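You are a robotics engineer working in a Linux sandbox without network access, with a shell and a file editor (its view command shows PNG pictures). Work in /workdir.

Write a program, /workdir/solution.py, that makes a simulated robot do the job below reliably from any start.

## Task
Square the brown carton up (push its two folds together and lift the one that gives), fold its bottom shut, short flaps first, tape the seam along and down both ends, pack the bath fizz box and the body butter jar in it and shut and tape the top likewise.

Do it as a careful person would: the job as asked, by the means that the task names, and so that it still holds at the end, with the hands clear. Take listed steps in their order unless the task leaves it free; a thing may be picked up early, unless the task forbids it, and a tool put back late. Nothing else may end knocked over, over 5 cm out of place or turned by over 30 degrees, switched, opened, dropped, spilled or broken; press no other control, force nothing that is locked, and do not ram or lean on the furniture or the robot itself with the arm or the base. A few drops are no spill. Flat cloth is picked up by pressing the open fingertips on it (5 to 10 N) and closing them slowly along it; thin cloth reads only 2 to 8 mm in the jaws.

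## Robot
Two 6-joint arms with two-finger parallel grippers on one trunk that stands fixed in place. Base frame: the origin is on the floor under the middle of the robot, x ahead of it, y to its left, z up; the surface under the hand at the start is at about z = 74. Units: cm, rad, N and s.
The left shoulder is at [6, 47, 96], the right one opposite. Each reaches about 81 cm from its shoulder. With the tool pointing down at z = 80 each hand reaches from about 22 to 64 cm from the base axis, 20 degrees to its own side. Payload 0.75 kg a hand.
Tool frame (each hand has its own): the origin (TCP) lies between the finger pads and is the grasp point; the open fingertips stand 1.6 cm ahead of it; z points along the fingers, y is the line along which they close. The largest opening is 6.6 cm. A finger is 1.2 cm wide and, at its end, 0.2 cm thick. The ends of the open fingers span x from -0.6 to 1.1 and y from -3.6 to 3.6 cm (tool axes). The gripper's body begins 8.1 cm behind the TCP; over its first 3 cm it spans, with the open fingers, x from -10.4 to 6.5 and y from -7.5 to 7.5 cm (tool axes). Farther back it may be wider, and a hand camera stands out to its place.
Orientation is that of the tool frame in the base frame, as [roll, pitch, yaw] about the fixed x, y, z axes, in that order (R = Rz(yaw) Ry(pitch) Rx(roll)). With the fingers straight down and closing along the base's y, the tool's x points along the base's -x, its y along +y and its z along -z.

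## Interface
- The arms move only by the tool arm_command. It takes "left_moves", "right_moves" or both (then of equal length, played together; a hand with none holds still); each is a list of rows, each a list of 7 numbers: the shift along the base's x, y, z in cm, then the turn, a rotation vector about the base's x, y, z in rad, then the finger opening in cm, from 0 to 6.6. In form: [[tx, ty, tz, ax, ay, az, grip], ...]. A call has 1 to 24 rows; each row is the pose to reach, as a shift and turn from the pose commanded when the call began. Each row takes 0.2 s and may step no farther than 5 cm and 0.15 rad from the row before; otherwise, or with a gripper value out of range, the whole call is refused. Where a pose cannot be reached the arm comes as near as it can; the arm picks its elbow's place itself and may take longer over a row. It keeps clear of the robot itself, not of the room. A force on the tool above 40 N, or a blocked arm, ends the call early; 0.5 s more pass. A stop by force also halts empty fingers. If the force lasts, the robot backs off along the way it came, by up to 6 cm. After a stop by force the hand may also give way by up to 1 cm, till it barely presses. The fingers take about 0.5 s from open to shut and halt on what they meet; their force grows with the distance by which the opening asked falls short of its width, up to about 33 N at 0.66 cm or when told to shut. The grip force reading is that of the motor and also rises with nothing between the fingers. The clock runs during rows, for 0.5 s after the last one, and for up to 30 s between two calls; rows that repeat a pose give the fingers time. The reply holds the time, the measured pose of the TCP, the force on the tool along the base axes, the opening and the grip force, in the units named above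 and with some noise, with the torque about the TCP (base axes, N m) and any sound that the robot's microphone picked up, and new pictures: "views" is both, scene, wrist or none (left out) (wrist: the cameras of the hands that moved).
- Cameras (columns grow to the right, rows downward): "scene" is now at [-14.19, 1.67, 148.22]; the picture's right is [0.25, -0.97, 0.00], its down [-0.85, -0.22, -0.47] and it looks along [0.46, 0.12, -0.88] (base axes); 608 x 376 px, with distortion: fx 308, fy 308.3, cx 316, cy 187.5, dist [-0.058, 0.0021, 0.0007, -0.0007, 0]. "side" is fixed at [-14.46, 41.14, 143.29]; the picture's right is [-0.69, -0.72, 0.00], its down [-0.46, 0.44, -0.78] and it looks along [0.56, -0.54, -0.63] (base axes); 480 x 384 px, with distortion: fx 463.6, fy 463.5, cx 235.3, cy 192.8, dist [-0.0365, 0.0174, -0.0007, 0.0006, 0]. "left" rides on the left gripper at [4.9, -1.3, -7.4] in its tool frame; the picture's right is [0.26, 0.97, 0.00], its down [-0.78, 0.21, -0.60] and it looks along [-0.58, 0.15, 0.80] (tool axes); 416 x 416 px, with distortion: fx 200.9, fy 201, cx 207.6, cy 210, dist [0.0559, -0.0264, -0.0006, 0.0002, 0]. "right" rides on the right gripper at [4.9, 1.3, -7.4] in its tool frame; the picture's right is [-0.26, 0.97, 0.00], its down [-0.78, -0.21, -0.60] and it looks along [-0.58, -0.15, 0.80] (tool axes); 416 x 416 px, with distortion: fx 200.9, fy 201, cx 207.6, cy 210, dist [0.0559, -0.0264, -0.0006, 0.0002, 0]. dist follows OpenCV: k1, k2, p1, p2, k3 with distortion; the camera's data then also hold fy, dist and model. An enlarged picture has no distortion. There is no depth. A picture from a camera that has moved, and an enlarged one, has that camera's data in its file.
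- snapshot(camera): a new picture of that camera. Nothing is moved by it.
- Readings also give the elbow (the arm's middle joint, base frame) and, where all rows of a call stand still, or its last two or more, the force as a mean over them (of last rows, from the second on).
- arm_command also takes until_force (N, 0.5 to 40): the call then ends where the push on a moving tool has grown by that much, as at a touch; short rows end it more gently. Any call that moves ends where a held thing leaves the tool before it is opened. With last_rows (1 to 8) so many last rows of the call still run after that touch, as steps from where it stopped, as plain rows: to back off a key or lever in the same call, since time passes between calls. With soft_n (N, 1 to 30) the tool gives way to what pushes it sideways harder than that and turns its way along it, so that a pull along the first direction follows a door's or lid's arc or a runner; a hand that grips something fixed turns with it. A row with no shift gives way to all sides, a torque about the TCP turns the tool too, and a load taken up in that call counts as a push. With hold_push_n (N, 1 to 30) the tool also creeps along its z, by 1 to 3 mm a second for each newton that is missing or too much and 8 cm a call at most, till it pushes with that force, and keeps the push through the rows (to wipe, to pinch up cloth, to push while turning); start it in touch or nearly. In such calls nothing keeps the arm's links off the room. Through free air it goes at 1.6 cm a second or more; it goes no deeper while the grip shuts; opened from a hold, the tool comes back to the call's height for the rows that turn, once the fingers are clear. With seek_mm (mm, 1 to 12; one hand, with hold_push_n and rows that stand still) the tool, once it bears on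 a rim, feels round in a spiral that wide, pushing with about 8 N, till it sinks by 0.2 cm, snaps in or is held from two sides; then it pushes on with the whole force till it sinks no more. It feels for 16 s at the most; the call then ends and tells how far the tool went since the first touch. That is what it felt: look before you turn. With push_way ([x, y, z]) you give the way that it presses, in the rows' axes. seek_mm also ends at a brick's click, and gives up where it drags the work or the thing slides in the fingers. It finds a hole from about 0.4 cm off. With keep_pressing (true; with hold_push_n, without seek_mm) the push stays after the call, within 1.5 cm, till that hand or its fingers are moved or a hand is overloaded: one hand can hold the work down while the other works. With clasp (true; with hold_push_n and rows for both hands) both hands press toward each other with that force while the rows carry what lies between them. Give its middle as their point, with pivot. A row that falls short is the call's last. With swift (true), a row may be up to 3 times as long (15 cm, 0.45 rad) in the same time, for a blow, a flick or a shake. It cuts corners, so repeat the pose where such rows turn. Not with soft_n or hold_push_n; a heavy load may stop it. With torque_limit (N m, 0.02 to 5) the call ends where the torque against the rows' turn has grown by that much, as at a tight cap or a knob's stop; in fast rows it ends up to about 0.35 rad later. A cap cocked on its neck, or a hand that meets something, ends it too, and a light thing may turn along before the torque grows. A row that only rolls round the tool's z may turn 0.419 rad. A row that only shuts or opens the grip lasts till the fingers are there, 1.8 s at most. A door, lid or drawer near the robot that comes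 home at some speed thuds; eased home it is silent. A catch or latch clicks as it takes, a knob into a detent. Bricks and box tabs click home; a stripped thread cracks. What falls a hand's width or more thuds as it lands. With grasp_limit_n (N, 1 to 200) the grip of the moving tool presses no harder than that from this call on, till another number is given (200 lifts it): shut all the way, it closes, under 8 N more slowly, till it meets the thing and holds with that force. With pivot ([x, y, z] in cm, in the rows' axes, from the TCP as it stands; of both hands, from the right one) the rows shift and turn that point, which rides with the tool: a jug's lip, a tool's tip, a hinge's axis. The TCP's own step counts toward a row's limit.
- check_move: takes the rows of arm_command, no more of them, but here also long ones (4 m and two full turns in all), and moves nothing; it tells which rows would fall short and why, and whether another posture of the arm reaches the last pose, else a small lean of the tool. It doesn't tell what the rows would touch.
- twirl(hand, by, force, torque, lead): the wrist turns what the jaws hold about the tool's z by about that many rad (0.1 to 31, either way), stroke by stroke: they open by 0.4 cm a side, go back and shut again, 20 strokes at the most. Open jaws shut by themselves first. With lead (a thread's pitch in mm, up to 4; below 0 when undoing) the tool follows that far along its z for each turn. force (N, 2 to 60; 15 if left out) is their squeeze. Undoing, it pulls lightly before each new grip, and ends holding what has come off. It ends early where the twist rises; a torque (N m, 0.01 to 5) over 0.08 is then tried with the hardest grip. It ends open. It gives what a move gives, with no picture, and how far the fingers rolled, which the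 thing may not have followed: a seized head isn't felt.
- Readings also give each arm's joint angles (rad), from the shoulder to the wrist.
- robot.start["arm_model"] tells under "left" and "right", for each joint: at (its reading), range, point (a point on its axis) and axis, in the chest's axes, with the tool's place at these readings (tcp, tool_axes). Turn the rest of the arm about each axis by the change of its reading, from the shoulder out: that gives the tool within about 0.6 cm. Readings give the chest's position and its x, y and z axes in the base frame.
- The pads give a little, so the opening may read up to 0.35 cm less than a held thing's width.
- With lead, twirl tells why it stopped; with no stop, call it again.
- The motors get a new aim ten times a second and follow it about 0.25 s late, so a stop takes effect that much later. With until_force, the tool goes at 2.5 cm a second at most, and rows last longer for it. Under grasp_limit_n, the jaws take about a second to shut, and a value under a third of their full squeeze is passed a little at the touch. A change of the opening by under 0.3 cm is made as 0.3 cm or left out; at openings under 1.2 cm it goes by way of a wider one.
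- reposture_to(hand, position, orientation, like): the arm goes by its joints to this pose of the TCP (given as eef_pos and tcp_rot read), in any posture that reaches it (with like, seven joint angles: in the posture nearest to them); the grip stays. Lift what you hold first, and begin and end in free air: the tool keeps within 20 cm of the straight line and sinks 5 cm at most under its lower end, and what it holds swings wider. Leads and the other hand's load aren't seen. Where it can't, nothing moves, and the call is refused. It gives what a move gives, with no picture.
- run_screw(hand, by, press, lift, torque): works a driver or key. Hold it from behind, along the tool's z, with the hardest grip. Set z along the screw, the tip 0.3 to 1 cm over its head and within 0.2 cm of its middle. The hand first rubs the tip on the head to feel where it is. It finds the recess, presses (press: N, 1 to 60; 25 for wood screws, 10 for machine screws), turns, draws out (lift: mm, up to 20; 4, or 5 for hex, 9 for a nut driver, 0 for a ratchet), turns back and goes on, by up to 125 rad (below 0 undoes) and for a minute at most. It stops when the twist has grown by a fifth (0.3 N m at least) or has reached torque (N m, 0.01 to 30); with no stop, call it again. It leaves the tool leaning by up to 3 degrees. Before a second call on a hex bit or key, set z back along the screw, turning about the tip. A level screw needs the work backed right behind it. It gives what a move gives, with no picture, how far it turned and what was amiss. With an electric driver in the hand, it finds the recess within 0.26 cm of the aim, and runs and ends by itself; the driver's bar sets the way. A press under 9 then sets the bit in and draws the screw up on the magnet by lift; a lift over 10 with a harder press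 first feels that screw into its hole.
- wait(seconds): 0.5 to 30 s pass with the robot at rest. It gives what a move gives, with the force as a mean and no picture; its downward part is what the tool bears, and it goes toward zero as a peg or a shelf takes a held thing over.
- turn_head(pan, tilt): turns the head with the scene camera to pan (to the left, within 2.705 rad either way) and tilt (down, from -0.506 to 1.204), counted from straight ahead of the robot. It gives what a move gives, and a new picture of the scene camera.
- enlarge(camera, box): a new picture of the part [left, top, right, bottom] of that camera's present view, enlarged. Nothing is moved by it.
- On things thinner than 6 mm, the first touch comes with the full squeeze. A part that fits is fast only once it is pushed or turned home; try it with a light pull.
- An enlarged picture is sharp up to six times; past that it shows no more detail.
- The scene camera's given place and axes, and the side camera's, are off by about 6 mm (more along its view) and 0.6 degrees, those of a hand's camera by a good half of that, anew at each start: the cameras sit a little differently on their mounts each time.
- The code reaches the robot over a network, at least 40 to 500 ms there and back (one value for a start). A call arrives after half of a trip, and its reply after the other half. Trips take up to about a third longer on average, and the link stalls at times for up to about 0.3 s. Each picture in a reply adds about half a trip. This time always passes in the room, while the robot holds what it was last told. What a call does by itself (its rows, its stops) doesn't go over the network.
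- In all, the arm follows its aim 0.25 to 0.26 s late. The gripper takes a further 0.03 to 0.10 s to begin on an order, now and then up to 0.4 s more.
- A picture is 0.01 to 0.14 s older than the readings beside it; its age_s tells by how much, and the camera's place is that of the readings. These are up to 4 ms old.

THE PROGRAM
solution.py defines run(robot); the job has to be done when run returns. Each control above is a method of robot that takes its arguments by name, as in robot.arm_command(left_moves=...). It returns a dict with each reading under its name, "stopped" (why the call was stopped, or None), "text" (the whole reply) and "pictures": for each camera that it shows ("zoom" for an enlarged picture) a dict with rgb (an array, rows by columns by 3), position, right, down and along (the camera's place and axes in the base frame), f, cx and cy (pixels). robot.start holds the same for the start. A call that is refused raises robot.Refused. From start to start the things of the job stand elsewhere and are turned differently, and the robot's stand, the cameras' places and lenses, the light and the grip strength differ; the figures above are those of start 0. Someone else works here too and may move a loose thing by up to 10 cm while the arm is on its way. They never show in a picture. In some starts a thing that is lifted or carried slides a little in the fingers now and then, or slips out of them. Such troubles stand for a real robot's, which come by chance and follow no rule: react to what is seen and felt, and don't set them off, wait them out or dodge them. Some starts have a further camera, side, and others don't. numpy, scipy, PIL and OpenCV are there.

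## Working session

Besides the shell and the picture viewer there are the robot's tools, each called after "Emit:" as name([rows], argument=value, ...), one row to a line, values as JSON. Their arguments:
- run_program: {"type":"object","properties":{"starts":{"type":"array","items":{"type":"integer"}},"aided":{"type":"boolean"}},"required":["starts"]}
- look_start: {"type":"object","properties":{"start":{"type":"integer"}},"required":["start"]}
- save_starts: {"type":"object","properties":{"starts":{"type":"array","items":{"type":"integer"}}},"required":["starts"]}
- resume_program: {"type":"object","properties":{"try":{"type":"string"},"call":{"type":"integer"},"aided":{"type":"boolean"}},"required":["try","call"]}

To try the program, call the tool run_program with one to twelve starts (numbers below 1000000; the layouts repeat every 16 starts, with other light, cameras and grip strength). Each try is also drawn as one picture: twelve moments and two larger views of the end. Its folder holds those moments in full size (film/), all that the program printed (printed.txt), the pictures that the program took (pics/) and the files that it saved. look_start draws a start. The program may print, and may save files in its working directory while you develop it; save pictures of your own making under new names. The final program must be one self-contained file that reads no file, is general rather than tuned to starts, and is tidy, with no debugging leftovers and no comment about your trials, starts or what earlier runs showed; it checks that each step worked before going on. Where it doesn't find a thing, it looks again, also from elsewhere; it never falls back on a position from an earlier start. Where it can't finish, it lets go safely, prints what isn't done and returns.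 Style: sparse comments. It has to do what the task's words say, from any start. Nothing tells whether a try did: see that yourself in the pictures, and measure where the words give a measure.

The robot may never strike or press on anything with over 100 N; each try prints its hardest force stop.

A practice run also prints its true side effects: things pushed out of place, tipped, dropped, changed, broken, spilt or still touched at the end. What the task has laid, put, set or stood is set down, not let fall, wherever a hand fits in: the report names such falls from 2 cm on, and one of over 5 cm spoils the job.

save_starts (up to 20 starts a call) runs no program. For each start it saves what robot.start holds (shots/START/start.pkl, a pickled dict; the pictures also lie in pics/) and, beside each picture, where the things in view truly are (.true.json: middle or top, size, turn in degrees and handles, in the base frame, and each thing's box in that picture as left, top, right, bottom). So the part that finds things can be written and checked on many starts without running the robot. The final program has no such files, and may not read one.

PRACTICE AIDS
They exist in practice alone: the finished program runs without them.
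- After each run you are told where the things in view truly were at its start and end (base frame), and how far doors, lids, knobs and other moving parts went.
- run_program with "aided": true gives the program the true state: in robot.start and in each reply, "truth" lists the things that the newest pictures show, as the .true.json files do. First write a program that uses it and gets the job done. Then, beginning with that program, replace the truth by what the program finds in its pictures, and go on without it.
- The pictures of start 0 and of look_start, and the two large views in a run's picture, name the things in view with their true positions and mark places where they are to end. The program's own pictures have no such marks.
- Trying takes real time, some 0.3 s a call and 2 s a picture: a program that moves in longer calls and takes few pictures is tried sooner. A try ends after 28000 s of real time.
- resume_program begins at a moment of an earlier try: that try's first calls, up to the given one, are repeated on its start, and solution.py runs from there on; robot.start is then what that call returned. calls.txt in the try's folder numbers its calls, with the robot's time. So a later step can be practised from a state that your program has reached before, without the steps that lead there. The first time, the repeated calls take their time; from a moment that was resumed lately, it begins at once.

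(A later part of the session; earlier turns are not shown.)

```bash
cd /workdir && cat dev/job.py
```

```text
PARK = {('left', 1): (vec(28, 20, 107), DOWN, 6.6),
        ('right', 1): (vec(28, -29, 107), turn(X, 15) @ DOWN, 6.6),
        ('right', -1): (vec(28, -29, 107), frame(turn(X, 20) @ -Z, x=X), 6.6)}
ASIDE = (vec(30, -50, 106), *PARK['right', -1][1:])
SWING, LYING_AT = vec(39, -44, 109), vec(34.5, -7, TABLE)
POSTURES = ((22, 14, 103, 10, 40), (22, 14, 103, 80, 35), (22, 14, 103, 45, -10), (23, 9, 98, 80, -10),
            (35, 9, 96, 80, -10), (35, 12, 96, 45, -10), (39, 10, 87, 10, 15), (25, 10, 89, 10, 15))
FAST = dict(speed=20, spin=0.65)
PLACE = {c.roll: c for c in (Carton(vec(32.5, -6, TABLE), -14, BOTTOM_UP), Carton(vec(37, -5, TABLE), -18, TOP_UP))}


def tip_at(p, R, grip=None):
    return p - TIP * R[:, 2], R, grip


def raised(pose, by):
    return pose[0] + by * Z, *pose[1:]


def inward(h, yaw, tilt):
    """A hand that leans away from the middle, with its small camera outside."""
    return turn(Z, yaw) @ frame(turn(X, -SIDE[h] * tilt) @ -Z, x=SIDE[h] * Y)


def presented(h, eye, x, apart, z, tilt, back):
    """An open hand whose fingers the head sees against the table."""
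    side = SIDE[h]
    p = vec(x, side * apart - 6, z)
    return p, frame(turn(X, -side * tilt) @ turn(Y, back) @ -Z, x=eye - p) @ turn(Z, -30 * side), 6.6


def leaning(way, tilt):
    return frame(way * np.sin(np.radians(tilt)) - Z * np.cos(np.radians(tilt)), x=-way)


def on_long_flap(c, h, angle, tilt, r=5.6, off=0.4, u=0.0):
    side = SIDE[h]
    inside, up = swept(angle, r, off)
    return tip_at(c.at(u, side * (7.7 - inside), 0.4 + up), frame(turn(c.U, -side * tilt) @ -Z, x=-side * c.V), 0)


def about_long_flap(c, h, r, opening):
    angle = c.flaps[HANDS.index(h)]
    inside, up = swept(angle, r, 0)
    R = frame(turn(c.U, SIDE[h] * angle) @ -Z, x=-c.U)
    return tip_at(c.at(0, SIDE[h] * (7.7 - inside), 0.4 + up), R, opening)


def astride(c, angle, tilt, opening, r=5.7, ahead=0.0):
    """The right fingers about the right flap; the outer one is `ahead` of its face."""
    inside, up = swept(angle, r, 0.18 - ahead)
    R = frame(turn(c.U, tilt) @ -Z, x=-c.U)
    return tip_at(c.at(7.3, inside - 7.7, 0.4 + up) + R[:, 1] * opening / 2, R, opening)


def on_end(c, h, u, v, up, opening=6.6, lean=26):
    """Fingers spread along the carton, with the one nearer to the robot at u, v, up."""
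    side = SIDE[h]
    M = turn(c.U, -13 if h == 'left' else 24) @ turn(c.V, -side * lean)
    return tip_at(c.at(u, v, up) + M @ c.U * opening / 2, frame(M @ -Z, x=M @ c.V * -side), opening)


def on_far_flap(c, angle):
    """In the end the second finger stands behind the far wall, where it keeps the carton from sliding."""
    inside, up = swept(angle, np.interp(angle, (30, 60, 100), (5.7, 5.1, 4.6)), 0.3)
    inside += np.interp(angle, (0, 15, 45, 75), (0, 0.5, 0.5, 0))
    return on_end(c, 'right', 10.68 - inside, -0.5, up, np.interp(angle, (15, 63, 90, 99), (1, 6.6, 6.6, 5.6)),
                  np.interp(angle, (0, 60), (12, 25)))


def on_near_flap(c, angle):
    inside, up = swept(angle, 5.9, 0.3)
    return on_end(c, 'left', inside - 10.68, np.interp(angle, (40, 90), (-0.3, 2.3)), up)


def on_last_flap(c, angle, r=None):
    """The open left hand ends with a fingertip on each long flap."""
    inside, up = swept(angle, r or np.interp(angle, (-50, 30, 90), (6.2, 5.6, 4.3)), 0.3)
    M = turn(c.U, -np.interp(angle, (-60, 0, 75), (32, 20, 0))) @ turn(c.V, -np.interp(angle, (0, 80), (0, 30)))
    return tip_at(c.at(-6.5, 7.7 - inside, 0.4 + up) - 3.3 * M @ c.V, frame(M @ -Z, x=M @ -c.U), 6.6)


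def seen(what, found):
    if found is None:
        raise Trouble(f'the {what} is not to be seen')
    return found


def check_unmoved(before, now):
    if np.linalg.norm(now.mid - before.mid) > 1.5 or abs(wrap(now.yaw - before.yaw)) > 6:
        raise Trouble('the carton has been moved')


def stands(c, goal, distance, yaw, skew):
    return (c.roll == goal.roll and np.linalg.norm(c.mid - goal.mid) < distance
            and abs(c.yaw - goal.yaw) < yaw and abs(c.skew) < skew)


class Job:
    """Each step starts from a new look, so that it can be tried again."""

    def __init__(self, robot):
        self.rig = Rig(robot)
        self.eyes = Eyes(self.rig)
        self.flat = self.carton = self.span = None
        self.gun = self.gun_place = self.held = self.picked_at = self.missed = None
        self.goods = {}
        self.pinned = False

    def both(self, *steps, **options):
        rig = self.rig
        rig.move({h: [step[h] for step in steps] for h in steps[0]}, **options)
        stopped = rig.read['stopped']
        for h in HANDS:
            if rig.arm[h].load and rig.read[h + '_gripper_force'] < 4:
                self.pause(1.5)
            if rig.arm[h].load and rig.opening(h) < 1:
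                rig.arm[h].load = None
                raise Dropped(f'the {h} hand has lost what it held')
        if stopped:
            raise Stopped(stopped)

    def path(self, h, *poses, **options):
        self.both(*[{h: pose} for pose in poses], **options)

    def fly(self, poses):
        """Through free air; an arm that ends far off has lost its commanded pose."""
        for _ in range(2):
            self.both(poses, free=True, **FAST)
            lost = [h for h in poses if np.linalg.norm(self.rig.lag(h)) > 1.2]
            if not lost:
                return
            for h in lost:
                self.rig.repose(h)

    def pause(self, seconds):
        self.rig.take(self.rig.robot.wait(seconds=seconds))

    def park(self, *hands):
        self.fly({h: PARK[h, np.sign(self.rig.arm[h].q[4])] for h in hands or HANDS})

    def retreat(self, *hands):
        """Draws empty hands back along their fingers and parks them; a hand that holds something only rises."""
        rig = self.rig
        for h in hands:
            loaded = rig.arm[h].load
            back = rig.pos(h) - (0 if loaded else 4) * rig.rot(h)[:, 2]
            grip = 0 if loaded else max(rig.opening(h) + 1, 3)
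            with suppress(Trouble):
                rig.move({h: [(rig.pos(h), None, grip), (back, None, None)]}, speed=5, grasp_limit_n=12 if loaded and h == 'left' else 200)
                rig.go(h, vec(*back[:2], max(back[2], 112 if loaded and h == 'right' else 103)), speed=10)
        for h in hands:
            if not rig.arm[h].load:
                rig.repose(h)
                rig.swing({h: PARK[h, 1]}, 1, **FAST)
        self.pinned &= 'left' not in hands

    def persist(self, step, hands):
        for tries_left in (3, 2, 1, 0):
            try:
                return step()
            except Trouble:
                if not tries_left:
                    raise
                self.retreat(*hands)

    def pinch(self, across):
        """How far the two hands are held apart against their aims."""
        return (self.rig.lag('left') - self.rig.lag('right')) @ across

    def squeeze(self, hands, across, first, last, force):
        """Brings the hands together step by step; the gap at which they press, or None."""
        for gap in np.arange(first, last, -0.2):
            self.both(hands(gap), speed=2)
            pinch = self.pinch(across)
            if pinch > force / 10 or pinch > 0.3 and (self.rig.force('left') - self.rig.force('right')) @ across > 2 * force:
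                return gap

    def touch_down(self, hands):
        """The heights, as they are read, at which the fingertips meet the table."""
        rig, height, floor = self.rig, dict.fromkeys(HANDS, 1.5), {}
        while len(floor) < 2:
            before = {h: rig.tip(h)[2] for h in HANDS if h not in floor}
            for h in before:
                height[h] -= 0.2
            self.both(hands(height), speed=2)
            for h, z in before.items():
                pressing = rig.lag(h)[2] > (0.2 if z < TABLE + 0.8 else 0.6) or rig.force(h)[2] > 12
                if pressing and z - rig.tip(h)[2] < 0.07 or rig.force(h)[2] > 18 or height[h] < -1.5:
                    floor[h] = rig.tip(h)[2] - TABLE
        return floor

    def look(self, flaps=None, loose=OPEN):
        guess = replace(self.carton, flaps=flaps or self.carton.flaps)
        self.carton = seen('carton', self.eyes.carton(guess, loose))
        return self.carton

    def choose(self, *flaps):
        """Tells which of these ways the flaps stand."""
        self.carton = self.eyes.ranked([replace(self.carton, flaps=way) for way in flaps], 1)[0]

    def look_flat(self):
        self.flat = seen('flat carton', self.eyes.flat(self.flat))
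        return self.flat

    def look_for(self, name):
        good = self.eyes.good(name, self.goods.get(name))
        if good is None:
            self.fly({'left': (vec(26, 40, 110), DOWN, 6.6)})
            good = self.eyes.good(name)
            self.park('left')
        self.goods[name] = seen(name, good)
        return good

    def calibrate(self):
        """Finds how the head's camera sits, and then how far the arms' joints read wrong."""
        rig, views = self.rig, {h: [] for h in HANDS}
        for h in HANDS:
            rig.repose(h)
        self.park()
        self.eyes.calibrate()
        for posture in POSTURES:
            self.fly({h: presented(h, self.eyes.head['position'], *posture) for h in HANDS})
            self.pause(0.5)
            picture = self.eyes.zoom((rig.pos('left') + rig.pos('right')) / 2, 15)
            for h in HANDS:
                views[h].append((picture, rig.joints(h)))
        for h in HANDS:
            rig.arm[h].zero = seen(f'{h} hand', zero_errors(rig.arm[h], views[h]))
        self.park()

    def survey(self):
        self.rig.swing({'right': ASIDE}, -1, **FAST)
        box, jar = self.look_for('box'), self.look_for('jar')
        p, R = self.gun = self.gun_place = seen('tape gun', self.eyes.gun())
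        goods = min(jar.top[1] - 2.9, box.top[1] - np.abs(heading(box.yaw))[:2] @ (2.4, 6.3))
        self.span = (p + R @ vec(12.9, 2.6, 0))[1] + 5.4, goods

    def drag(self, flat, goal, angle):
        """Slides and turns the flat carton under two fingertips."""
        across = heading(90 - angle / 2)
        reach = 1 / np.max(np.abs(turn(Z, -flat.yaw) @ across)[:2] / (13, 8.5))

        def hands(k, z):
            mid, arm = flat.mid + (goal - flat.mid) * k, turn(Z, angle * k) @ across * reach
            return {h: tip_at(mid + s * arm + z * Z, inward(h, 0, 22), 0) for h, s in SIDE.items()}

        self.fly(hands(0, 12))
        self.both(hands(0, 2.5))
        check_unmoved(flat, self.look_flat())
        self.flat = Flat(goal, flat.yaw + angle)
        press = dict(hold_push_n=4, push_way=[0, 0, -1])
        self.both(*[hands(0, 2.5)] * 10, **press)
        self.both(*[hands(k, 2.5) for k in np.linspace(0, 1, 7)[1:]], speed=7, **press)
        self.both(hands(1, 6), speed=6)
        for h in HANDS:
            self.rig.repose(h)
        self.both(hands(1, 14), speed=20)
        self.park()

    def arrange(self):
        """Brings the flat carton between the hands, with a fold toward each."""
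        right, left = self.span
        low, high = right + 22.5, left - 30
        goal = vec(34, min(max(low, -10), high) if low < high else (low + high) / 2, TABLE)
        middle = vec(38.5, (left + right) / 2, TABLE)
        for _ in range(6):
            flat = self.look_flat()
            angle = wrap(-90 - flat.yaw)
            if abs(angle) < 7 and np.all(np.abs(flat.mid - goal)[:2] < (3, 1.5)):
                return flat
            if abs(angle) > 35 and np.linalg.norm(flat.mid - middle) > 3:
                self.drag(flat, middle, 0)
            else:
                self.drag(flat, goal if abs(angle) < 110 else middle, np.clip(angle, -100, 100))
        raise Trouble('the flat carton does not slide into place')

    def lift_fold(self, flat, rise):
        """Pushes the folds together, level with their creases, and lifts the right one. True if it gave."""
        rig, yaw = self.rig, flat.yaw + 90
        V = heading(yaw + 90)

        def folds(y, height, up=0.0):
            return {h: tip_at(flat.mid + SIDE[h] * y * V + (height[h] + up * (h == 'right')) * Z, inward(h, yaw, 22), 0)
                    for h in HANDS}

        def apart():
            return np.linalg.norm(rig.tip('left') - rig.tip('right'))

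        high, low = dict.fromkeys(HANDS, 12), dict.fromkeys(HANDS, 1.75)
        self.fly(folds(20.2, high))
        self.both(folds(20.2, {h: 4 for h in HANDS}))
        check_unmoved(flat, self.look_flat())
        self.both(folds(20.2, low))
        rig.settle(*HANDS)
        floor = self.touch_down(lambda height: folds(20.2, height))
        self.both(folds(19.9, {h: z + 0.4 for h, z in floor.items()}, 0.3), folds(19.2, floor, rise), speed=2)
        pushed = y = self.squeeze(lambda y: folds(y, floor, rise), V, 18.6, 16.3, 20)
        if pushed:
            flat_span, pinch = apart(), self.pinch(V)
            for up, share in ((1.5, 1), (3, 1), (4.3, 0.9), (5.4, 0.8), (6.4, 0.7), (7.2, 0.6)):
                y -= np.clip((pinch * share - self.pinch(V)) / 2, 0, 0.5) + up / 50
                self.both(folds(y, floor, rise + up), speed=2.5)
            if 0.55 < flat_span - apart() < 2.8:
                return True
            self.both(folds(pushed + 0.4, floor, rise + 0.5), speed=3)
        self.both(folds(20, low), folds(20, high), speed=8)
        self.park()
        return False

    def bend_square(self, flat):
        """Carries the two folds on till the carton is past square, and lays it on a short wall."""
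        rig, yaw = self.rig, flat.yaw + 90
        U, V = heading(yaw), heading(yaw + 90)

        def folds(corner, rise, k=1.0, under=1.0, inside=0.1):
            slopes = rise, corner - rise
            tilts = np.interp(rise, (10, 65), (22, 40)), np.interp(rise, (25, 65, 76), (22, 38, 50))
            foot = (flat.mid - 3 * V) * (1 - k) + (LYING_AT + 7.5 * V) * k
            poses = {}
            for (h, side), wall, slope, tilt in zip(SIDE.items(), (21, 15), slopes, tilts):
                fold = foot + turn(U, side * slope) @ V * side * wall + side * V * (corner / 400 - inside)
                R = inward(h, yaw, tilt)
                below = turn(U, -side * min(tilt, 90 - slope)) @ -Z * under
                poses[h] = tip_at(fold + below + 0.6 * R[:, 0], R, 0)
            return poses

        off = {h: rig.pos(h) - pose[0] for h, pose in folds(29, 0, 0, 0, 0).items()}

        def carry(*state):
            self.both({h: (p + off[h], R, 0) for h, (p, R, _) in folds(*state).items()}, speed=5)
            for h in HANDS:
                if rig.force(h)[2] > 15:
                    off[h] += 0.7 * rig.lag(h)[2] * Z

        for corner in (37, 46, 56, 68, 80, 92, 104, 114, 122, 127, 130, 133, 136, 139, 142):
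            carry(corner, np.interp(corner, (29, 60, 135), (0, 20, 67)), np.interp(corner, (45, 114), (0, 1)),
                  np.interp(corner, (29, 56, 92, 122), (0, 0.5, 0.8, 1.6)), np.interp(corner, (35, 60), (0.4, 0.1)))
            if corner > 120 and self.pinch(V) > 0.6:
< truncated lines 342-570 >
....slide(*HANDS)
            c = self.look()
        self.path('right', astride(c, 90, 35, 2.5, 5, -3), astride(c, 90, 35, 2.5, 0, -12), speed=10)
        self.park('right')

    def slide(self, *hands):
        """Brings the shut carton to its place under the hands that press on it."""
        c, goal, arm = self.carton, PLACE[self.carton.roll], self.rig.arm
        spin = turn(Z, goal.yaw - c.yaw)
        self.both({h: (goal.mid + spin @ (arm[h].p - c.mid), spin @ arm[h].R, None) for h in hands}, speed=2.5, spin=0.15)
        self.carton = replace(goal, flaps=c.flaps)

    def bear_down(self):
        missing = 1.3 - self.rig.lag('left')[2]
        if missing > 0.3:
            self.path('left', raised((self.rig.arm['left'].p, None, None), -missing), speed=3)

    def pin(self):
        """Sees to it that the left hand keeps both long flaps down."""
        c = self.pinned and self.look(loose=(6, 6, 0, 0))
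        if not c or min(c.flaps[:2]) < 65 or abs((self.rig.tip('left') - c.mid) @ c.V) > 1.5:
            self.retreat('left')
            c = self.look(loose=(15, 15, 0, 0))
            self.fly({'left': raised(on_last_flap(c, 90), 9)})
            self.rig.settle('left')
            self.path('left', raised(on_last_flap(c, 90), -1), speed=4)
            self.pinned = True
        self.bear_down()
        return self.look(SHUT)

    def make_room(self):
        """Pins the shut carton, and slides it back if it has strayed or is too near to the robot."""
        for tried in range(4):
            c = self.pin()
            goal = PLACE[c.roll]
            if c.mid[0] > goal.mid[0] - 1.4 and (stands(c, goal, 3, 12, 90) or tried > 1):
                return c
            self.slide('left')
            self.pinned = abs(self.look().yaw - goal.yaw) < 8
        raise Trouble('the carton is too near to the robot')

    def gauge(self, edge_on=False):
        """Measures how the gun sits in the right hand; seen edge on, it only shows how far it is to one side."""
        origin, G = seen('gun in the hand', self.eyes.held_gun(self.rig.pos('right'), self.rig.rot('right')))
        if edge_on:
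            old, side = self.held[0] + self.held[1] @ ROLLER, self.held[1][:, 2]
            origin, G = self.held[0] + side * (side @ (origin + G @ ROLLER - old)), self.held[1]
        self.held = origin, G

    def on_handle(self, gun, pitch, up=0.0, grip=0.0):
        """The right hand on the gun's handle, which is raised while the head rests on the table."""
        origin, G = gun
        head, q = vec(24, 0, -2.9), self.rig.arm['right'].ik(origin + G @ GRIP, G @ frame(-Z, x=X), 1, 0.3)
        roll = 0 if q is None else np.sign(q[5]) * np.interp(abs(q[5]), (2.6, 3), (0, 10))
        p = origin + G @ (head + turn(Y, pitch) @ (GRIP - head))
        return p + up * Z, G @ frame(turn(X, roll * np.interp(pitch, (0, 15), (1, 0.4))) @ -Z, x=X), grip

    def swing_gun(self, roll):
        """Turns the hanging gun round, clear of everything, till the last joint is near this angle."""
        arm = self.rig.arm['right']
        q = arm.ik(SWING, DOWN)
        self.path('right', *[(*arm.fk(np.r_[q[:5], k]), 0) for k in np.linspace(arm.q[5], roll, 4)[1:]],
                  free=True, **FAST)

    def look_for_gun(self):
        """A gun that someone has moved has its place there from then on."""
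        gun = seen('tape gun', self.eyes.gun(self.gun))
        if self.gun and np.linalg.norm(gun[0] - self.gun[0]) > 3:
            self.gun_place = gun
        self.gun = gun
        return gun

    def take_gun(self):
        """A light grip lets the gun tip till its handle bears on the hand; then it sits firmly."""
        rig, arm = self.rig, self.rig.arm['right']
        self.fly({'right': ASIDE})
        gun = self.look_for_gun()
        p, R, _ = above = self.on_handle(gun, 0, 16, 5.5)
        q = arm.ik(p, R, 1, 0.3)
        if q is None:
            raise Trouble('the tape gun is out of reach')
        self.fly({'right': (*arm.fk((arm.q + q) / 2), 5.5)})
        self.fly({'right': above})
        self.path('right', self.on_handle(gun, 0, 6, 5.5))
        rig.settle('right')
        if not self.eyes.gun_stays(gun):
            raise Trouble('the tape gun has been moved')
        self.gun = None
        self.path('right', self.on_handle(gun, 0, 0, 5.5), speed=6)
        self.path('right', self.on_handle(gun, 0), grasp_limit_n=14)
        self.pause(1)
        if rig.opening('right') < 1.5:
            raise Trouble('the handle is not in the hand')
        self.held = -TIPPED @ HELD_AT, TIPPED
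        self.path('right', *[self.on_handle(gun, pitch) for pitch in range(10, 51, 10)], speed=6)
        arm.load = 3.5, self.held[0] + TIPPED @ vec(10, 1.5, 0)
        self.path('right', self.on_handle(gun, 50, 3), speed=4)
        self.path('right', self.on_handle(gun, 50, 4), grasp_limit_n=200, speed=2)
        p, R, _ = self.on_handle(gun, 50, 10)
        self.path('right', (p, R, 0), (SWING, R, 0))

    def lay_gun_down(self):
        rig, (origin, G) = self.rig, self.gun_place
        gun = origin + G @ X * (GRIP + self.held[1].T @ self.held[0])[0] * -0.8, G
        above = self.on_handle(gun, 50, 12)
        self.swing_gun(rig.arm['right'].ik(*above[:2], 1, 0.3)[5])
        self.fly({'right': above})
        self.path('right', self.on_handle(gun, 50, 5), speed=8)
        rig.settle('right')
        self.path('right', self.on_handle(gun, 50), speed=4)
        rig.arm['right'].load = None
        self.path('right', *[self.on_handle(gun, pitch) for pitch in range(40, -1, -10)], speed=6)
        self.path('right', self.on_handle(gun, 0, -0.5), *[self.on_handle(gun, 0, -0.5, 5.5)] * 2)
        self.path('right', self.on_handle(gun, 0, 16, 5.5))
        self.fly({'right': ASIDE})

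    def put_gun_back(self):
        if not self.rig.arm['right'].load:
            self.take_gun()
        self.lay_gun_down()
        origin, G = self.gun = seen('tape gun', self.eyes.gun(self.gun_place))
        off = origin - self.gun_place[0] + (G - self.gun_place[1]) @ vec(9, 0, 0)
        if np.linalg.norm(off) > 4 or G[:, 0] @ self.gun_place[1][:, 0] < 0.93:
            raise Trouble('the tape gun is not back in its place')

    def tape(self):
        """Runs the gun up the far end, along the seam and down the near end."""
        rig = self.rig
        if not rig.arm['right'].load:
            self.take_gun()
        self.swing_gun(-1.5)
        c = self.make_room()

        def roller(u, up, lean, v=0.0):
            R = turn(Z, c.yaw) @ turn(Y, 90 - lean) @ turn(X, 90) @ self.held[1].T
            return c.at(u, v, up) - R @ (self.held[0] + self.held[1] @ ROLLER), R, 0

        def run(*points, speed=3):
            self.path('right', *[roller(*point) for point in points], speed=speed)

        def place(*point):
            rig.settle('right')
            self.gauge(edge_on=point[0] > 0)
            run(point)
            rig.settle('right')

        def on_wall(side, u, heights, lean):
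            """The torque at the wrist tells how hard the roller presses."""
            for up in heights:
                pressed.append(u)
                if rig.lag('right')[2] < 1.2:
                    run((side * u, up, lean, 0.6 * side))
                missing = 0.95 + side * vec(*rig.read['right_ft_torque']) @ c.V
                if missing > 0 and (side < 0 or up > heights[0]):
                    u -= min(2.5 * missing, 0.8)
                    run((side * u, up, lean, 0.6 * side))
                yield listen()

        def on_top(up, *points):
            for u, lean in points:
                run((u, up, lean), speed=4)
                up += np.clip(rig.lag('right')[2] - 1.8, -0.8, 0.8)
                if rig.lag('right') @ c.U > 2 or vec(*rig.read['right_ft_torque']) @ c.V < -1.3:
                    raise Trouble('the roller has caught')
            return up

        def steady(u, up):
            return tip_at(c.at(u, 5.3, up), turn(c.U, -40) @ frame(turn(c.V, 5) @ -Z, x=-c.U), 0)

        def listen():
            heard, rig.heard = rig.heard, ''
            return heard

        clear, pressed = 95 - c.at(0, 0, 0)[2], []
        self.fly({'right': roller(12, clear, 3, -24)})
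        self.gauge()
        run((14.5, 3, 3, -12), (14.5, -4.8, 3), speed=10)
        place(14, -5, 3, 0.3)
        listen()
        sounds = [*on_wall(1, 8.7, (-5, -2.8, 0.2), 0)]
        u = pressed[-1] + 0.2
        run((u + 2.2, 0.9, 2), (u + 2.7, 3.8, 6), (u, 3.4, 3))
        up = on_top(0, (u, 2), (6, 1), (2, 0))
        sounds.append(listen())
        self.pinned = False
        rig.shift('left', 3 * Z, speed=6)
        self.path('left', tip_at(c.at(-6, 3, 4), frame(turn(c.V, -10) @ -Z, x=-c.U), 0), steady(-5, 4), steady(1, 3))
        self.path('left', steady(1, -1.2), speed=4)
        self.bear_down()
        up = on_top(up, (-4, 2), (-10, 6))
        run((-11.3, up + 0.3, 10), (-12.8, 1, 15), (-14, 1.5, 30))
        sounds.append(listen())
        run((-14, 0.2, 60), speed=5)
        for first in (-0.5, -1.6):
            place(-13.3, first, 60, -0.4)
            run((-9.3, first, 60, -0.6))
            if rig.lag('right')[2] < 0.75:
                break
            run((-14, first, 60))
        sounds += on_wall(-1, 9.3, np.linspace(first, -2.9, 3), 60)
        run((-13.5, -2.5, 57), (-15, 4, 45), speed=6)
        self.path('left', steady(1, 3), raised(steady(1, 3), 6))
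        self.park('left')
        run((-10, max(4, clear - 5), 25, -4), (4, clear, 0, -20), speed=14)
        self.gauge()
        c = self.look(loose=(6, 6, 0, 0))
        unbroken = 'rip' in sounds[0] + sounds[1] and 'snap' not in ''.join(sounds[2:6])
        if not unbroken or min(c.flaps[:2]) < 70 or not self.eyes.taped(c):
            raise Trouble('the strip of tape is not whole')
        self.carton = replace(c, flaps=SHUT)

    def close_up(self, name, good):
        """If the hand's camera misses a thing which the head has since seen in the same place, it is dazzled."""
        close = self.eyes.close_up(name, good)
        if close is None and self.missed and np.linalg.norm(self.missed.top - good.top) < 0.7:
            return good
        self.missed = None if close else good
        return seen(name, close)

    def pick(self, name, good, tilt, off, force):
        """Takes a thing by its top with the left hand, which leans back by `tilt`."""
        rig, arm = self.rig, self.rig.arm['left']
        away = unit((good.top - arm.shoulder) * (1, 1, 0))
        way = turn(Z, 60) @ away if name == 'jar' else heading(good.yaw) * np.sign(heading(good.yaw) @ away)
        behind = 2.5 * way * (name == 'jar')
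        p = good.top - 0.6 * Z + off * way
        self.fly({'left': (vec(*p[:2], 97), leaning(way, tilt), 6.6)})
        self.path('left', (p + 4 * Z - behind, None, None))
        rig.settle('left')
        error = 0.7 * (self.close_up(name, good).top - good.top)
        p += error - way * (error @ way) * (name == 'box') - error[2] / 2 * Z
        self.path('left', (p + 3.5 * Z - behind, None, None), speed=4)
        rig.settle('left')
        self.path('left', (p - behind, None, None), (p, None, None), speed=4)
        self.path('left', (None, None, 0), grasp_limit_n=force)
        self.pause(0.5)
        if rig.opening('left') < 4:
            raise Trouble(f'the {name} is not in the hand')
        arm.load, self.picked_at = (1.5, np.zeros(3)), (p, arm.R, 0)
        self.path('left', (vec(*p[:2], 97), None, None), speed=10)

    def release(self):
        self.rig.arm['left'].load = None
        self.path('left', (None, None, min(6.6, self.rig.opening('left') + 1)), grasp_limit_n=200)

    def pack(self, name, tilt, off, force, u, v, slide):
        rig, c = self.rig, self.carton

        def inside(du, dv, up):
            return c.at(u + off + du, v + dv, up - 8.3 + self.goods[name].height), leaning(c.U, tilt), None

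        def in_place(good):
            """The box has to leave room for the jar."""
            return good and (name == 'jar' or (good.top - c.mid) @ (c.U + 0.4 * c.V) < -2.3)

        if not rig.arm['left'].load:
            room = min(self.goods['box'].top[1], self.goods['jar'].top[1] - 2.5) - 16.5
            self.shove(replace(PLACE[TOP_UP], mid=PLACE[TOP_UP].mid + np.clip(room, -3.7, 0) * (X + Y)))
            c = self.carton
            good = self.eyes.packed(name, c)
            if in_place(good):
                return
            self.pick(name, good or self.look_for(name), tilt, off, force)
        self.path('left', inside(0, 4 - v, 18))
        rig.settle('left')
        c = self.look()
        self.path('left', inside(0, 0, 6), speed=8)
        self.path('left', inside(slide, 0, 5.7), inside(slide, 0, 0), speed=4)
        self.release()
        self.path('left', inside(slide / 2, 0, 6), speed=6)
        self.path('left', inside(-1, 4 - v, 16))
        self.park('left')
        c = self.look()
        if not in_place(self.eyes.packed(name, c)):
            raise Trouble(f'the {name} is not in its place in the carton')

    def pack_box(self):
        self.pack('box', 12, 0.8, 20, -2.4, -2.2, -0.8)

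    def pack_jar(self):
        self.pack('jar', 30, 0, 13, 6.2, 2.2, 1.4)

    def let_go(self):
        """Sets down what the hands still hold, and clears them away."""
        self.retreat(*HANDS)
        if self.rig.arm['right'].load:
            self.lay_gun_down()
        if self.rig.arm['left'].load:
            self.path('left', raised(self.picked_at, 18))
            self.path('left', self.picked_at, speed=5)
            self.release()
            self.retreat('left')

    def steps(self):
        """What is to be done: the goal, a step toward it, and the hands that back off if it goes wrong."""
        def shut(end):
            return [(f'fold the {end} shut', self.fold_three_flaps, HANDS),
                    (f'fold the {end} shut', self.fold_left_flap, ['left']),
                    (f'tape the {end}', self.tape, ['right']),
                    ('put the tape gun back', self.put_gun_back, ['right'])]

        return [('calibrate the arms', self.calibrate, HANDS),
                ('find the things', self.survey, HANDS),
                ('square the carton up', self.square_up, HANDS),
                ('stand it bottom up', self.stand_up, HANDS),
                *shut('bottom'),
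                ('turn it over', self.turn_over, HANDS),
                ('pack the bath fizz box', self.pack_box, HANDS),
                ('pack the body butter jar', self.pack_jar, HANDS),
                *shut('top')]


def run(robot):
    job = Job(robot)
    steps = job.steps()
    for i, (_, step, hands) in enumerate(steps):
        try:
            job.persist(step, hands)
        except (Trouble, robot.Refused) as trouble:
            print(f'Stopped: {trouble}. Not done:', ', '.join(dict.fromkeys(goal for goal, *_ in steps[i:])))
            with suppress(Trouble, robot.Refused):
                job.let_go()
            return
    print('The carton is packed and taped.')
```

```bash
cd /workdir && sed -n 340,572p dev/job.py
```

```text
                  np.interp(corner, (29, 56, 92, 122), (0, 0.5, 0.8, 1.6)), np.interp(corner, (35, 60), (0.4, 0.1)))
            if corner > 120 and self.pinch(V) > 0.6:
                break
        self.pause(20)
        for corner, rise in ((124, 69), (114, 72), (106, 76), (100, 80), (95, 84)):
            carry(corner, rise, 1, np.interp(corner, (95, 114), (0.8, 1.6)))
        left, right = (rig.arm[h].p for h in HANDS)
        self.both({'left': (left + V, None, None), 'right': (right - 4 * V, None, None)}, speed=3)
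        self.both({'left': (left + 9 * V + 8 * Z, None, None), 'right': (right - 9 * V + 22 * Z, None, None)}, speed=20)
        self.park()

    def square_up(self):
        for rise in (0.4, 0.25, 0.55, 0.4, 0.1, 0.3):
            self.carton = self.carton and self.eyes.carton(self.carton)
            if self.carton:
                return
            flat = self.arrange()
            if self.lift_fold(flat, rise):
                self.carton = Carton(LYING_AT, flat.yaw + 90, LYING, 5)
                self.bend_square(flat)
        raise Trouble('the carton does not open')

    def roll_over(self, first, goal, grasp, thumb, lean, force):
        """Clasps the long walls and turns the carton to the goal; a shut hand serves as a pivot."""
        rig, start = self.rig, self.carton
        angle, soft = goal.roll - first, first == LYING
        outline = np.array([(u, 0, z) for u in (-11.9 if soft else -4.5, 11.9) for z in (-10.85, 10.85)])
        wide = 8 * np.tan(np.radians(min(abs(start.skew), 35))) * (start.roll == LYING)

        def hands(share, lift, gap, end=goal):
            k = np.interp(share, (0, 1), ((start.roll - first) / angle, 1))
            A = turn(Z, start.yaw + (end.yaw - start.yaw) * share)
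            Q = A @ turn(Y, first + angle * k)
            mid = start.mid + (end.mid - start.mid) * share + (lift - (outline @ Q[2]).min()) * Z + Q @ grasp
            if not soft:  # the flaps have to swing past the robot's plate
                mid += vec(39 - mid[0], 0, 2) * np.interp(k, (0, 0.5, 0.7, 1), (0, 0.7, 0.7, 0)) * min(4 * share, 1)
            poses = {}
            for h in HANDS:
                pivot = h == 'left' and not soft
                x = -Z if pivot else A @ turn(Y, thumb + angle * k) @ Z
                out, t = SIDE[h] * A @ Y, np.radians(np.interp(k, (0, 0.1, 0.85, 1), lean[h]))
                wall = out * (7.87 + gap + 0.6 * abs(np.sin(t))) - SIDE[h] * np.radians(end.skew) * 7.5 * A @ X
                poses[h] = tip_at(mid + wall, frame(x * np.sin(t) - out * np.cos(t), x=x), 0 if pivot else 6.6)
            return poses

        rig.swing(hands(0, 14, 7), -1, **FAST)
        check_unmoved(start, self.look())
        self.both(hands(0, 0, 3.5 + wide / 2))
        rig.settle(*HANDS)
        self.both(hands(0, 0, 1.2), speed=4)
        gap = self.squeeze(lambda gap: hands(0, 0, gap), start.V, 0.4, -3, force)
        if gap is None:
            raise Trouble('the carton is not between the hands')
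        pinch = self.pinch(start.V)
        self.both(hands(0, 3, gap), speed=4)
        for ks in np.linspace(0, 1, angle // 10 + 1)[1:].reshape(-1, 3):
            gap -= np.clip((pinch - self.pinch(start.V)) / 2, 0, 0.2) * soft
            lifts = np.interp(ks, (0.3, 0.5, 0.8, 1), (3, 3, 3, 1.3) if soft else (3, 7, 4, 3.1))
            self.both(*[hands(k, lift, gap) for k, lift in zip(ks, lifts)], speed=6, spin=0.35)
        self.carton = end = goal
        for lift in np.arange(lifts[-1] - 0.6, -2.5 if soft else 0, -0.4):
            self.both(hands(1, lift, gap), speed=3)
            if max(rig.lag(h)[2] for h in HANDS) > 0.05:
                break
        for _ in range(3 * soft):
            c = self.eyes.carton(self.carton)
            if c is None or stands(c, goal, 0.8, 3, 1.8) or not stands(c, goal, 5, 14, 22):
                break
            new = Carton(end.mid + np.clip(goal.mid - c.mid, -3, 3), end.yaw + np.clip(goal.yaw - c.yaw, -6, 6),
                         goal.roll, end.skew - c.skew)
            self.both(hands(1, lift + 0.6, gap, end), hands(1, lift + 0.6, gap, new), hands(1, lift, gap, new), speed=2.5)
            end = new
        self.both(hands(1, lift, 3, end), speed=3)
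        self.both(hands(1, 16, 7, end), speed=20)
        rig.swing({h: PARK[h, 1] for h in HANDS}, 1, **FAST)

    def tip_up(self):
        goal = replace(PLACE[BOTTOM_UP], flaps=self.carton.flaps)
        self.roll_over(LYING, goal, vec(-2, 0, 4.3), 90, dict.fromkeys(HANDS, (0, 0, 0, 0)), 15)

    def stand_up(self):
        def stance():
            c = self.carton
            self.carton = c and self.eyes.stance(replace(c, roll=LYING), replace(c, roll=BOTTOM_UP))
            return self.carton

        if not stance():
            self.square_up()
        self.tip_up()
        if not stands(seen('carton', stance()), PLACE[BOTTOM_UP], 3, 8, 5):
            raise Trouble('the carton does not stand square in its place')

    def turn_over(self):
        def stance():
            """Its outline is the same either way up; the tape tells which."""
            guesses = [replace(self.carton, roll=roll, flaps=SHUT) for roll in (BOTTOM_UP, ON_END, LYING)]
            c = seen('carton', self.eyes.stance(*guesses))
            self.carton = c if c.roll != BOTTOM_UP or self.eyes.taped(c) else replace(c, roll=TOP_UP, flaps=OPEN)
            return self.carton

        goal = Carton(vec(35.5, -6, TABLE), -18, TOP_UP)
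        if stance().roll == LYING:
            self.tip_up()
            stance()
        if self.carton.roll == BOTTOM_UP and self.carton.mid[0] < 30.5:
            self.make_room()
            self.retreat('left')
        if self.carton.roll != TOP_UP:
            self.roll_over(BOTTOM_UP, goal, vec(1, 0, 0), 17, {'left': (30, 25, 25, 48), 'right': (-12, -9, 15, 20)}, 20)
            if stance().roll != TOP_UP:
                raise Trouble('the carton does not stand top up')

    def splay(self):
        """Bends the long flaps outward; where one is out already, that hand holds the wall."""
        if self.carton.flaps[3] > 45:  # flaps that have been folded spring back part of the way
            self.choose(*[(-42, right, far, 60) for right in (-45, -15, 25) for far in (5, 45)])
        c = self.look(loose=(10, 25, 20, 20))
        out = {h: flap < -35 for h, flap in zip(HANDS, c.flaps)}

        def hands(angle, up=0.0):
            return {h: raised(on_long_flap(c, h, 0, 22, -1.8, -0.6) if out[h] else on_long_flap(c, h, angle, 22, off=-0.6), up)
                    for h in HANDS}

        if all(out.values()):
            return
        first = np.clip(max(c.flaps[:2]) + 20, 20, 65 if any(out.values()) else 35)
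        self.fly(hands(first, 8))
        check_unmoved(c, self.look())
        self.both(hands(first))
        self.rig.settle(*HANDS)
        self.both(*map(hands, np.linspace(first, -105, 10)[1:]), speed=7)
        self.both(hands(-80), hands(-50, 1), hands(-50, 9), speed=12)
        self.park()
        if max(self.look((-50, -50, *c.flaps[2:]), (15, 15, 0, 0)).flaps[:2]) > -35:
            raise Trouble('a long flap does not stay out')

    def shove(self, goal):
        """Takes the open carton by its long flaps and slides it to the goal."""
        def hands(k, r, opening):
            moved = replace(c, mid=c.mid + (goal.mid - c.mid) * k, yaw=c.yaw + (goal.yaw - c.yaw) * k)
            return {h: about_long_flap(moved, h, r, opening) for h in HANDS}

        self.splay()
        c = self.carton
        if stands(c, goal, 1.3, 5, 90):
            return
        self.fly({h: raised(pose, 4) for h, pose in hands(0, 11, 5).items()})
        check_unmoved(c, self.look())
        self.both(hands(0, 9.5, 5))
        self.rig.settle(*HANDS)
        self.both(hands(0, 3.5, 5), speed=8)
        self.both(hands(0, 3.5, 0), grasp_limit_n=8)
        self.pause(1)
        self.both(*[hands(k, 3.5, 0) for k in (0.25, 0.5, 0.75, 1)], speed=4, spin=0.25)
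        self.carton = replace(goal, flaps=c.flaps)
        self.both(*[hands(1, 3.5, 5)] * 3, hands(1, 11, 5), grasp_limit_n=200)
        self.park()
        if not stands(self.look(loose=(6, 6, 4, 4)), goal, 2.5, 8, 90):
            raise Trouble('the carton does not slide into place')

    def fold_short_flaps(self):
        """Ends with a left finger on each of them."""
        rig, c = self.rig, self.carton
        self.fly({'left': on_end(c, 'left', -13, 3, 13), 'right': on_end(c, 'right', 12.7, -4, 11, 1, 12)})
        check_unmoved(c, self.look())
        self.both({'left': on_end(c, 'left', -13, -0.5, 0.3), 'right': on_end(c, 'right', 12.7, -0.5, 5.9, 1, 12)})
        rig.settle(*HANDS)
        self.path('left', on_end(c, 'left', -11, -0.5, 0), speed=4)
        self.path('right', *[on_far_flap(c, a) for a in range(0, 106, 3)], speed=5)
        self.path('left', on_end(c, 'left', -11.8, -0.5, 1), on_end(c, 'left', -11.8, -0.3, 5.9), speed=8)
        self.path('left', *[on_near_flap(c, a) for a in range(0, 91, 15)], speed=5)
        c = self.look((*c.flaps[:2], 85, 90))
        self.path('left', on_end(c, 'left', -3.6, 2.3, -0.9), on_end(c, 'left', -2.4, 2.3, -2), speed=4)
        c = self.look()
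        self.path('left', on_end(c, 'left', -1.3, 2.3, -3.1), speed=4)
        self.path('right', on_end(c, 'right', 7, -1, 3, 5.6), on_end(c, 'right', 9, -8, 10, 5.6), speed=8)
        self.fly({'right': raised(astride(c, -50, 40, 4.5, 12, -2), 3)})
        self.choose(*[(*c.flaps[:2], far, 103) for far in (90, 10)])
        if min(self.look(loose=(4, 6, 20, 20)).flaps[2:]) < 45:
            raise Trouble('a short flap is not down')

    def fold_right_flap(self):
        """The right hand takes it by its far end, and stays on it."""
        rig, c = self.rig, self.carton
        start = c.flaps[1]
        self.fly({'right': raised(astride(c, start, -start, 4.5, 12, -2), 2)})
        self.path('right', astride(c, start, -start, 4.5, 10, -2))
        rig.settle('right')
        self.path('right', astride(c, start, -start, 4.5, ahead=-2), speed=6)
        self.path('right', astride(c, start, -start, 0, ahead=0.18), grasp_limit_n=4)
        self.pause(1)
        self.path('left', on_end(c, 'left', -0.8, 3.8, -3.7), speed=3)
        rig.settle('left')
        self.path('right', *[astride(c, a, np.interp(a, (-90, -10, 42), (90, 10, -8)), 0, ahead=0.18)
                             for a in np.linspace(start, 42, 9)], speed=6)
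        before, c = c, self.look((c.flaps[0], 33, 90, 100))
        if rig.opening('right') < 0.66 and (c.mid - before.mid) @ c.V > 1.2:
            raise Trouble('the right flap jams')
        self.both({'left': on_end(c, 'left', -0.8, 3.8, -3.7), 'right': astride(c, 48, -2, 0, 5.5, 0.18)}, speed=3)
        self.path('right', astride(c, 52, 6, 4.5, 5.3), grasp_limit_n=200, speed=3)
        self.path('right', *[astride(c, a, tilt, 4.5, r) for a, tilt, r in
                             ((58, 15, 5.2), (65, 24, 5.1), (78, 35, 5), (90, 35, 5))], speed=5)
        before, c = c, self.look((c.flaps[0], 75, 90, 90), (4, 20, 0, 0))
        if rig.lag('right')[2] > 2 or not stands(c, before, 3, 12, 90):
            raise Trouble('the right flap jams')
        self.path('right', astride(c, 90, 35, 2.5, 5, 0.8), speed=3)
        if self.look(loose=(4, 15, 0, 0)).flaps[1] < 60:
            raise Trouble('the right flap is not down')

    def fold_three_flaps(self):
        self.shove(PLACE[self.carton.roll])
        self.fold_short_flaps()
        self.fold_right_flap()
        c = self.carton
        self.path('left', on_end(c, 'left', -0.8, 3.6, -2, 4), on_end(c, 'left', -1.5, 3.6, 1, 4),
                  on_end(c, 'left', -3, 5, 9), speed=8)

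    def fold_left_flap(self):
        self.fly({'left': raised(on_last_flap(self.carton, -62, r=10), 6)})
        c = self.look(loose=(10, 4, 0, 0))
        self.path('left', on_last_flap(c, -75, r=9.5))
        self.path('left', *[on_last_flap(c, a) for a in range(-75, 91, 15)], speed=6)
        c = self.look((85, 88, 90, 90), (15, 4, 0, 0))
        if c.flaps[0] < 45:
            raise Trouble('the left flap is not down')
        self.path('left', on_last_flap(c, 90), raised(on_last_flap(c, 90), -1), speed=3)
        self.pinned = True
        self.bear_down()
        self.rig.shift('right', -0.4 * Z)
        if not stands(self.look(), PLACE[c.roll], 1.8, 6, 90):
            self.slide(*HANDS)
            c = self.look()
        self.path('right', astride(c, 90, 35, 2.5, 5, -3), astride(c, 90, 35, 2.5, 0, -12), speed=10)
```

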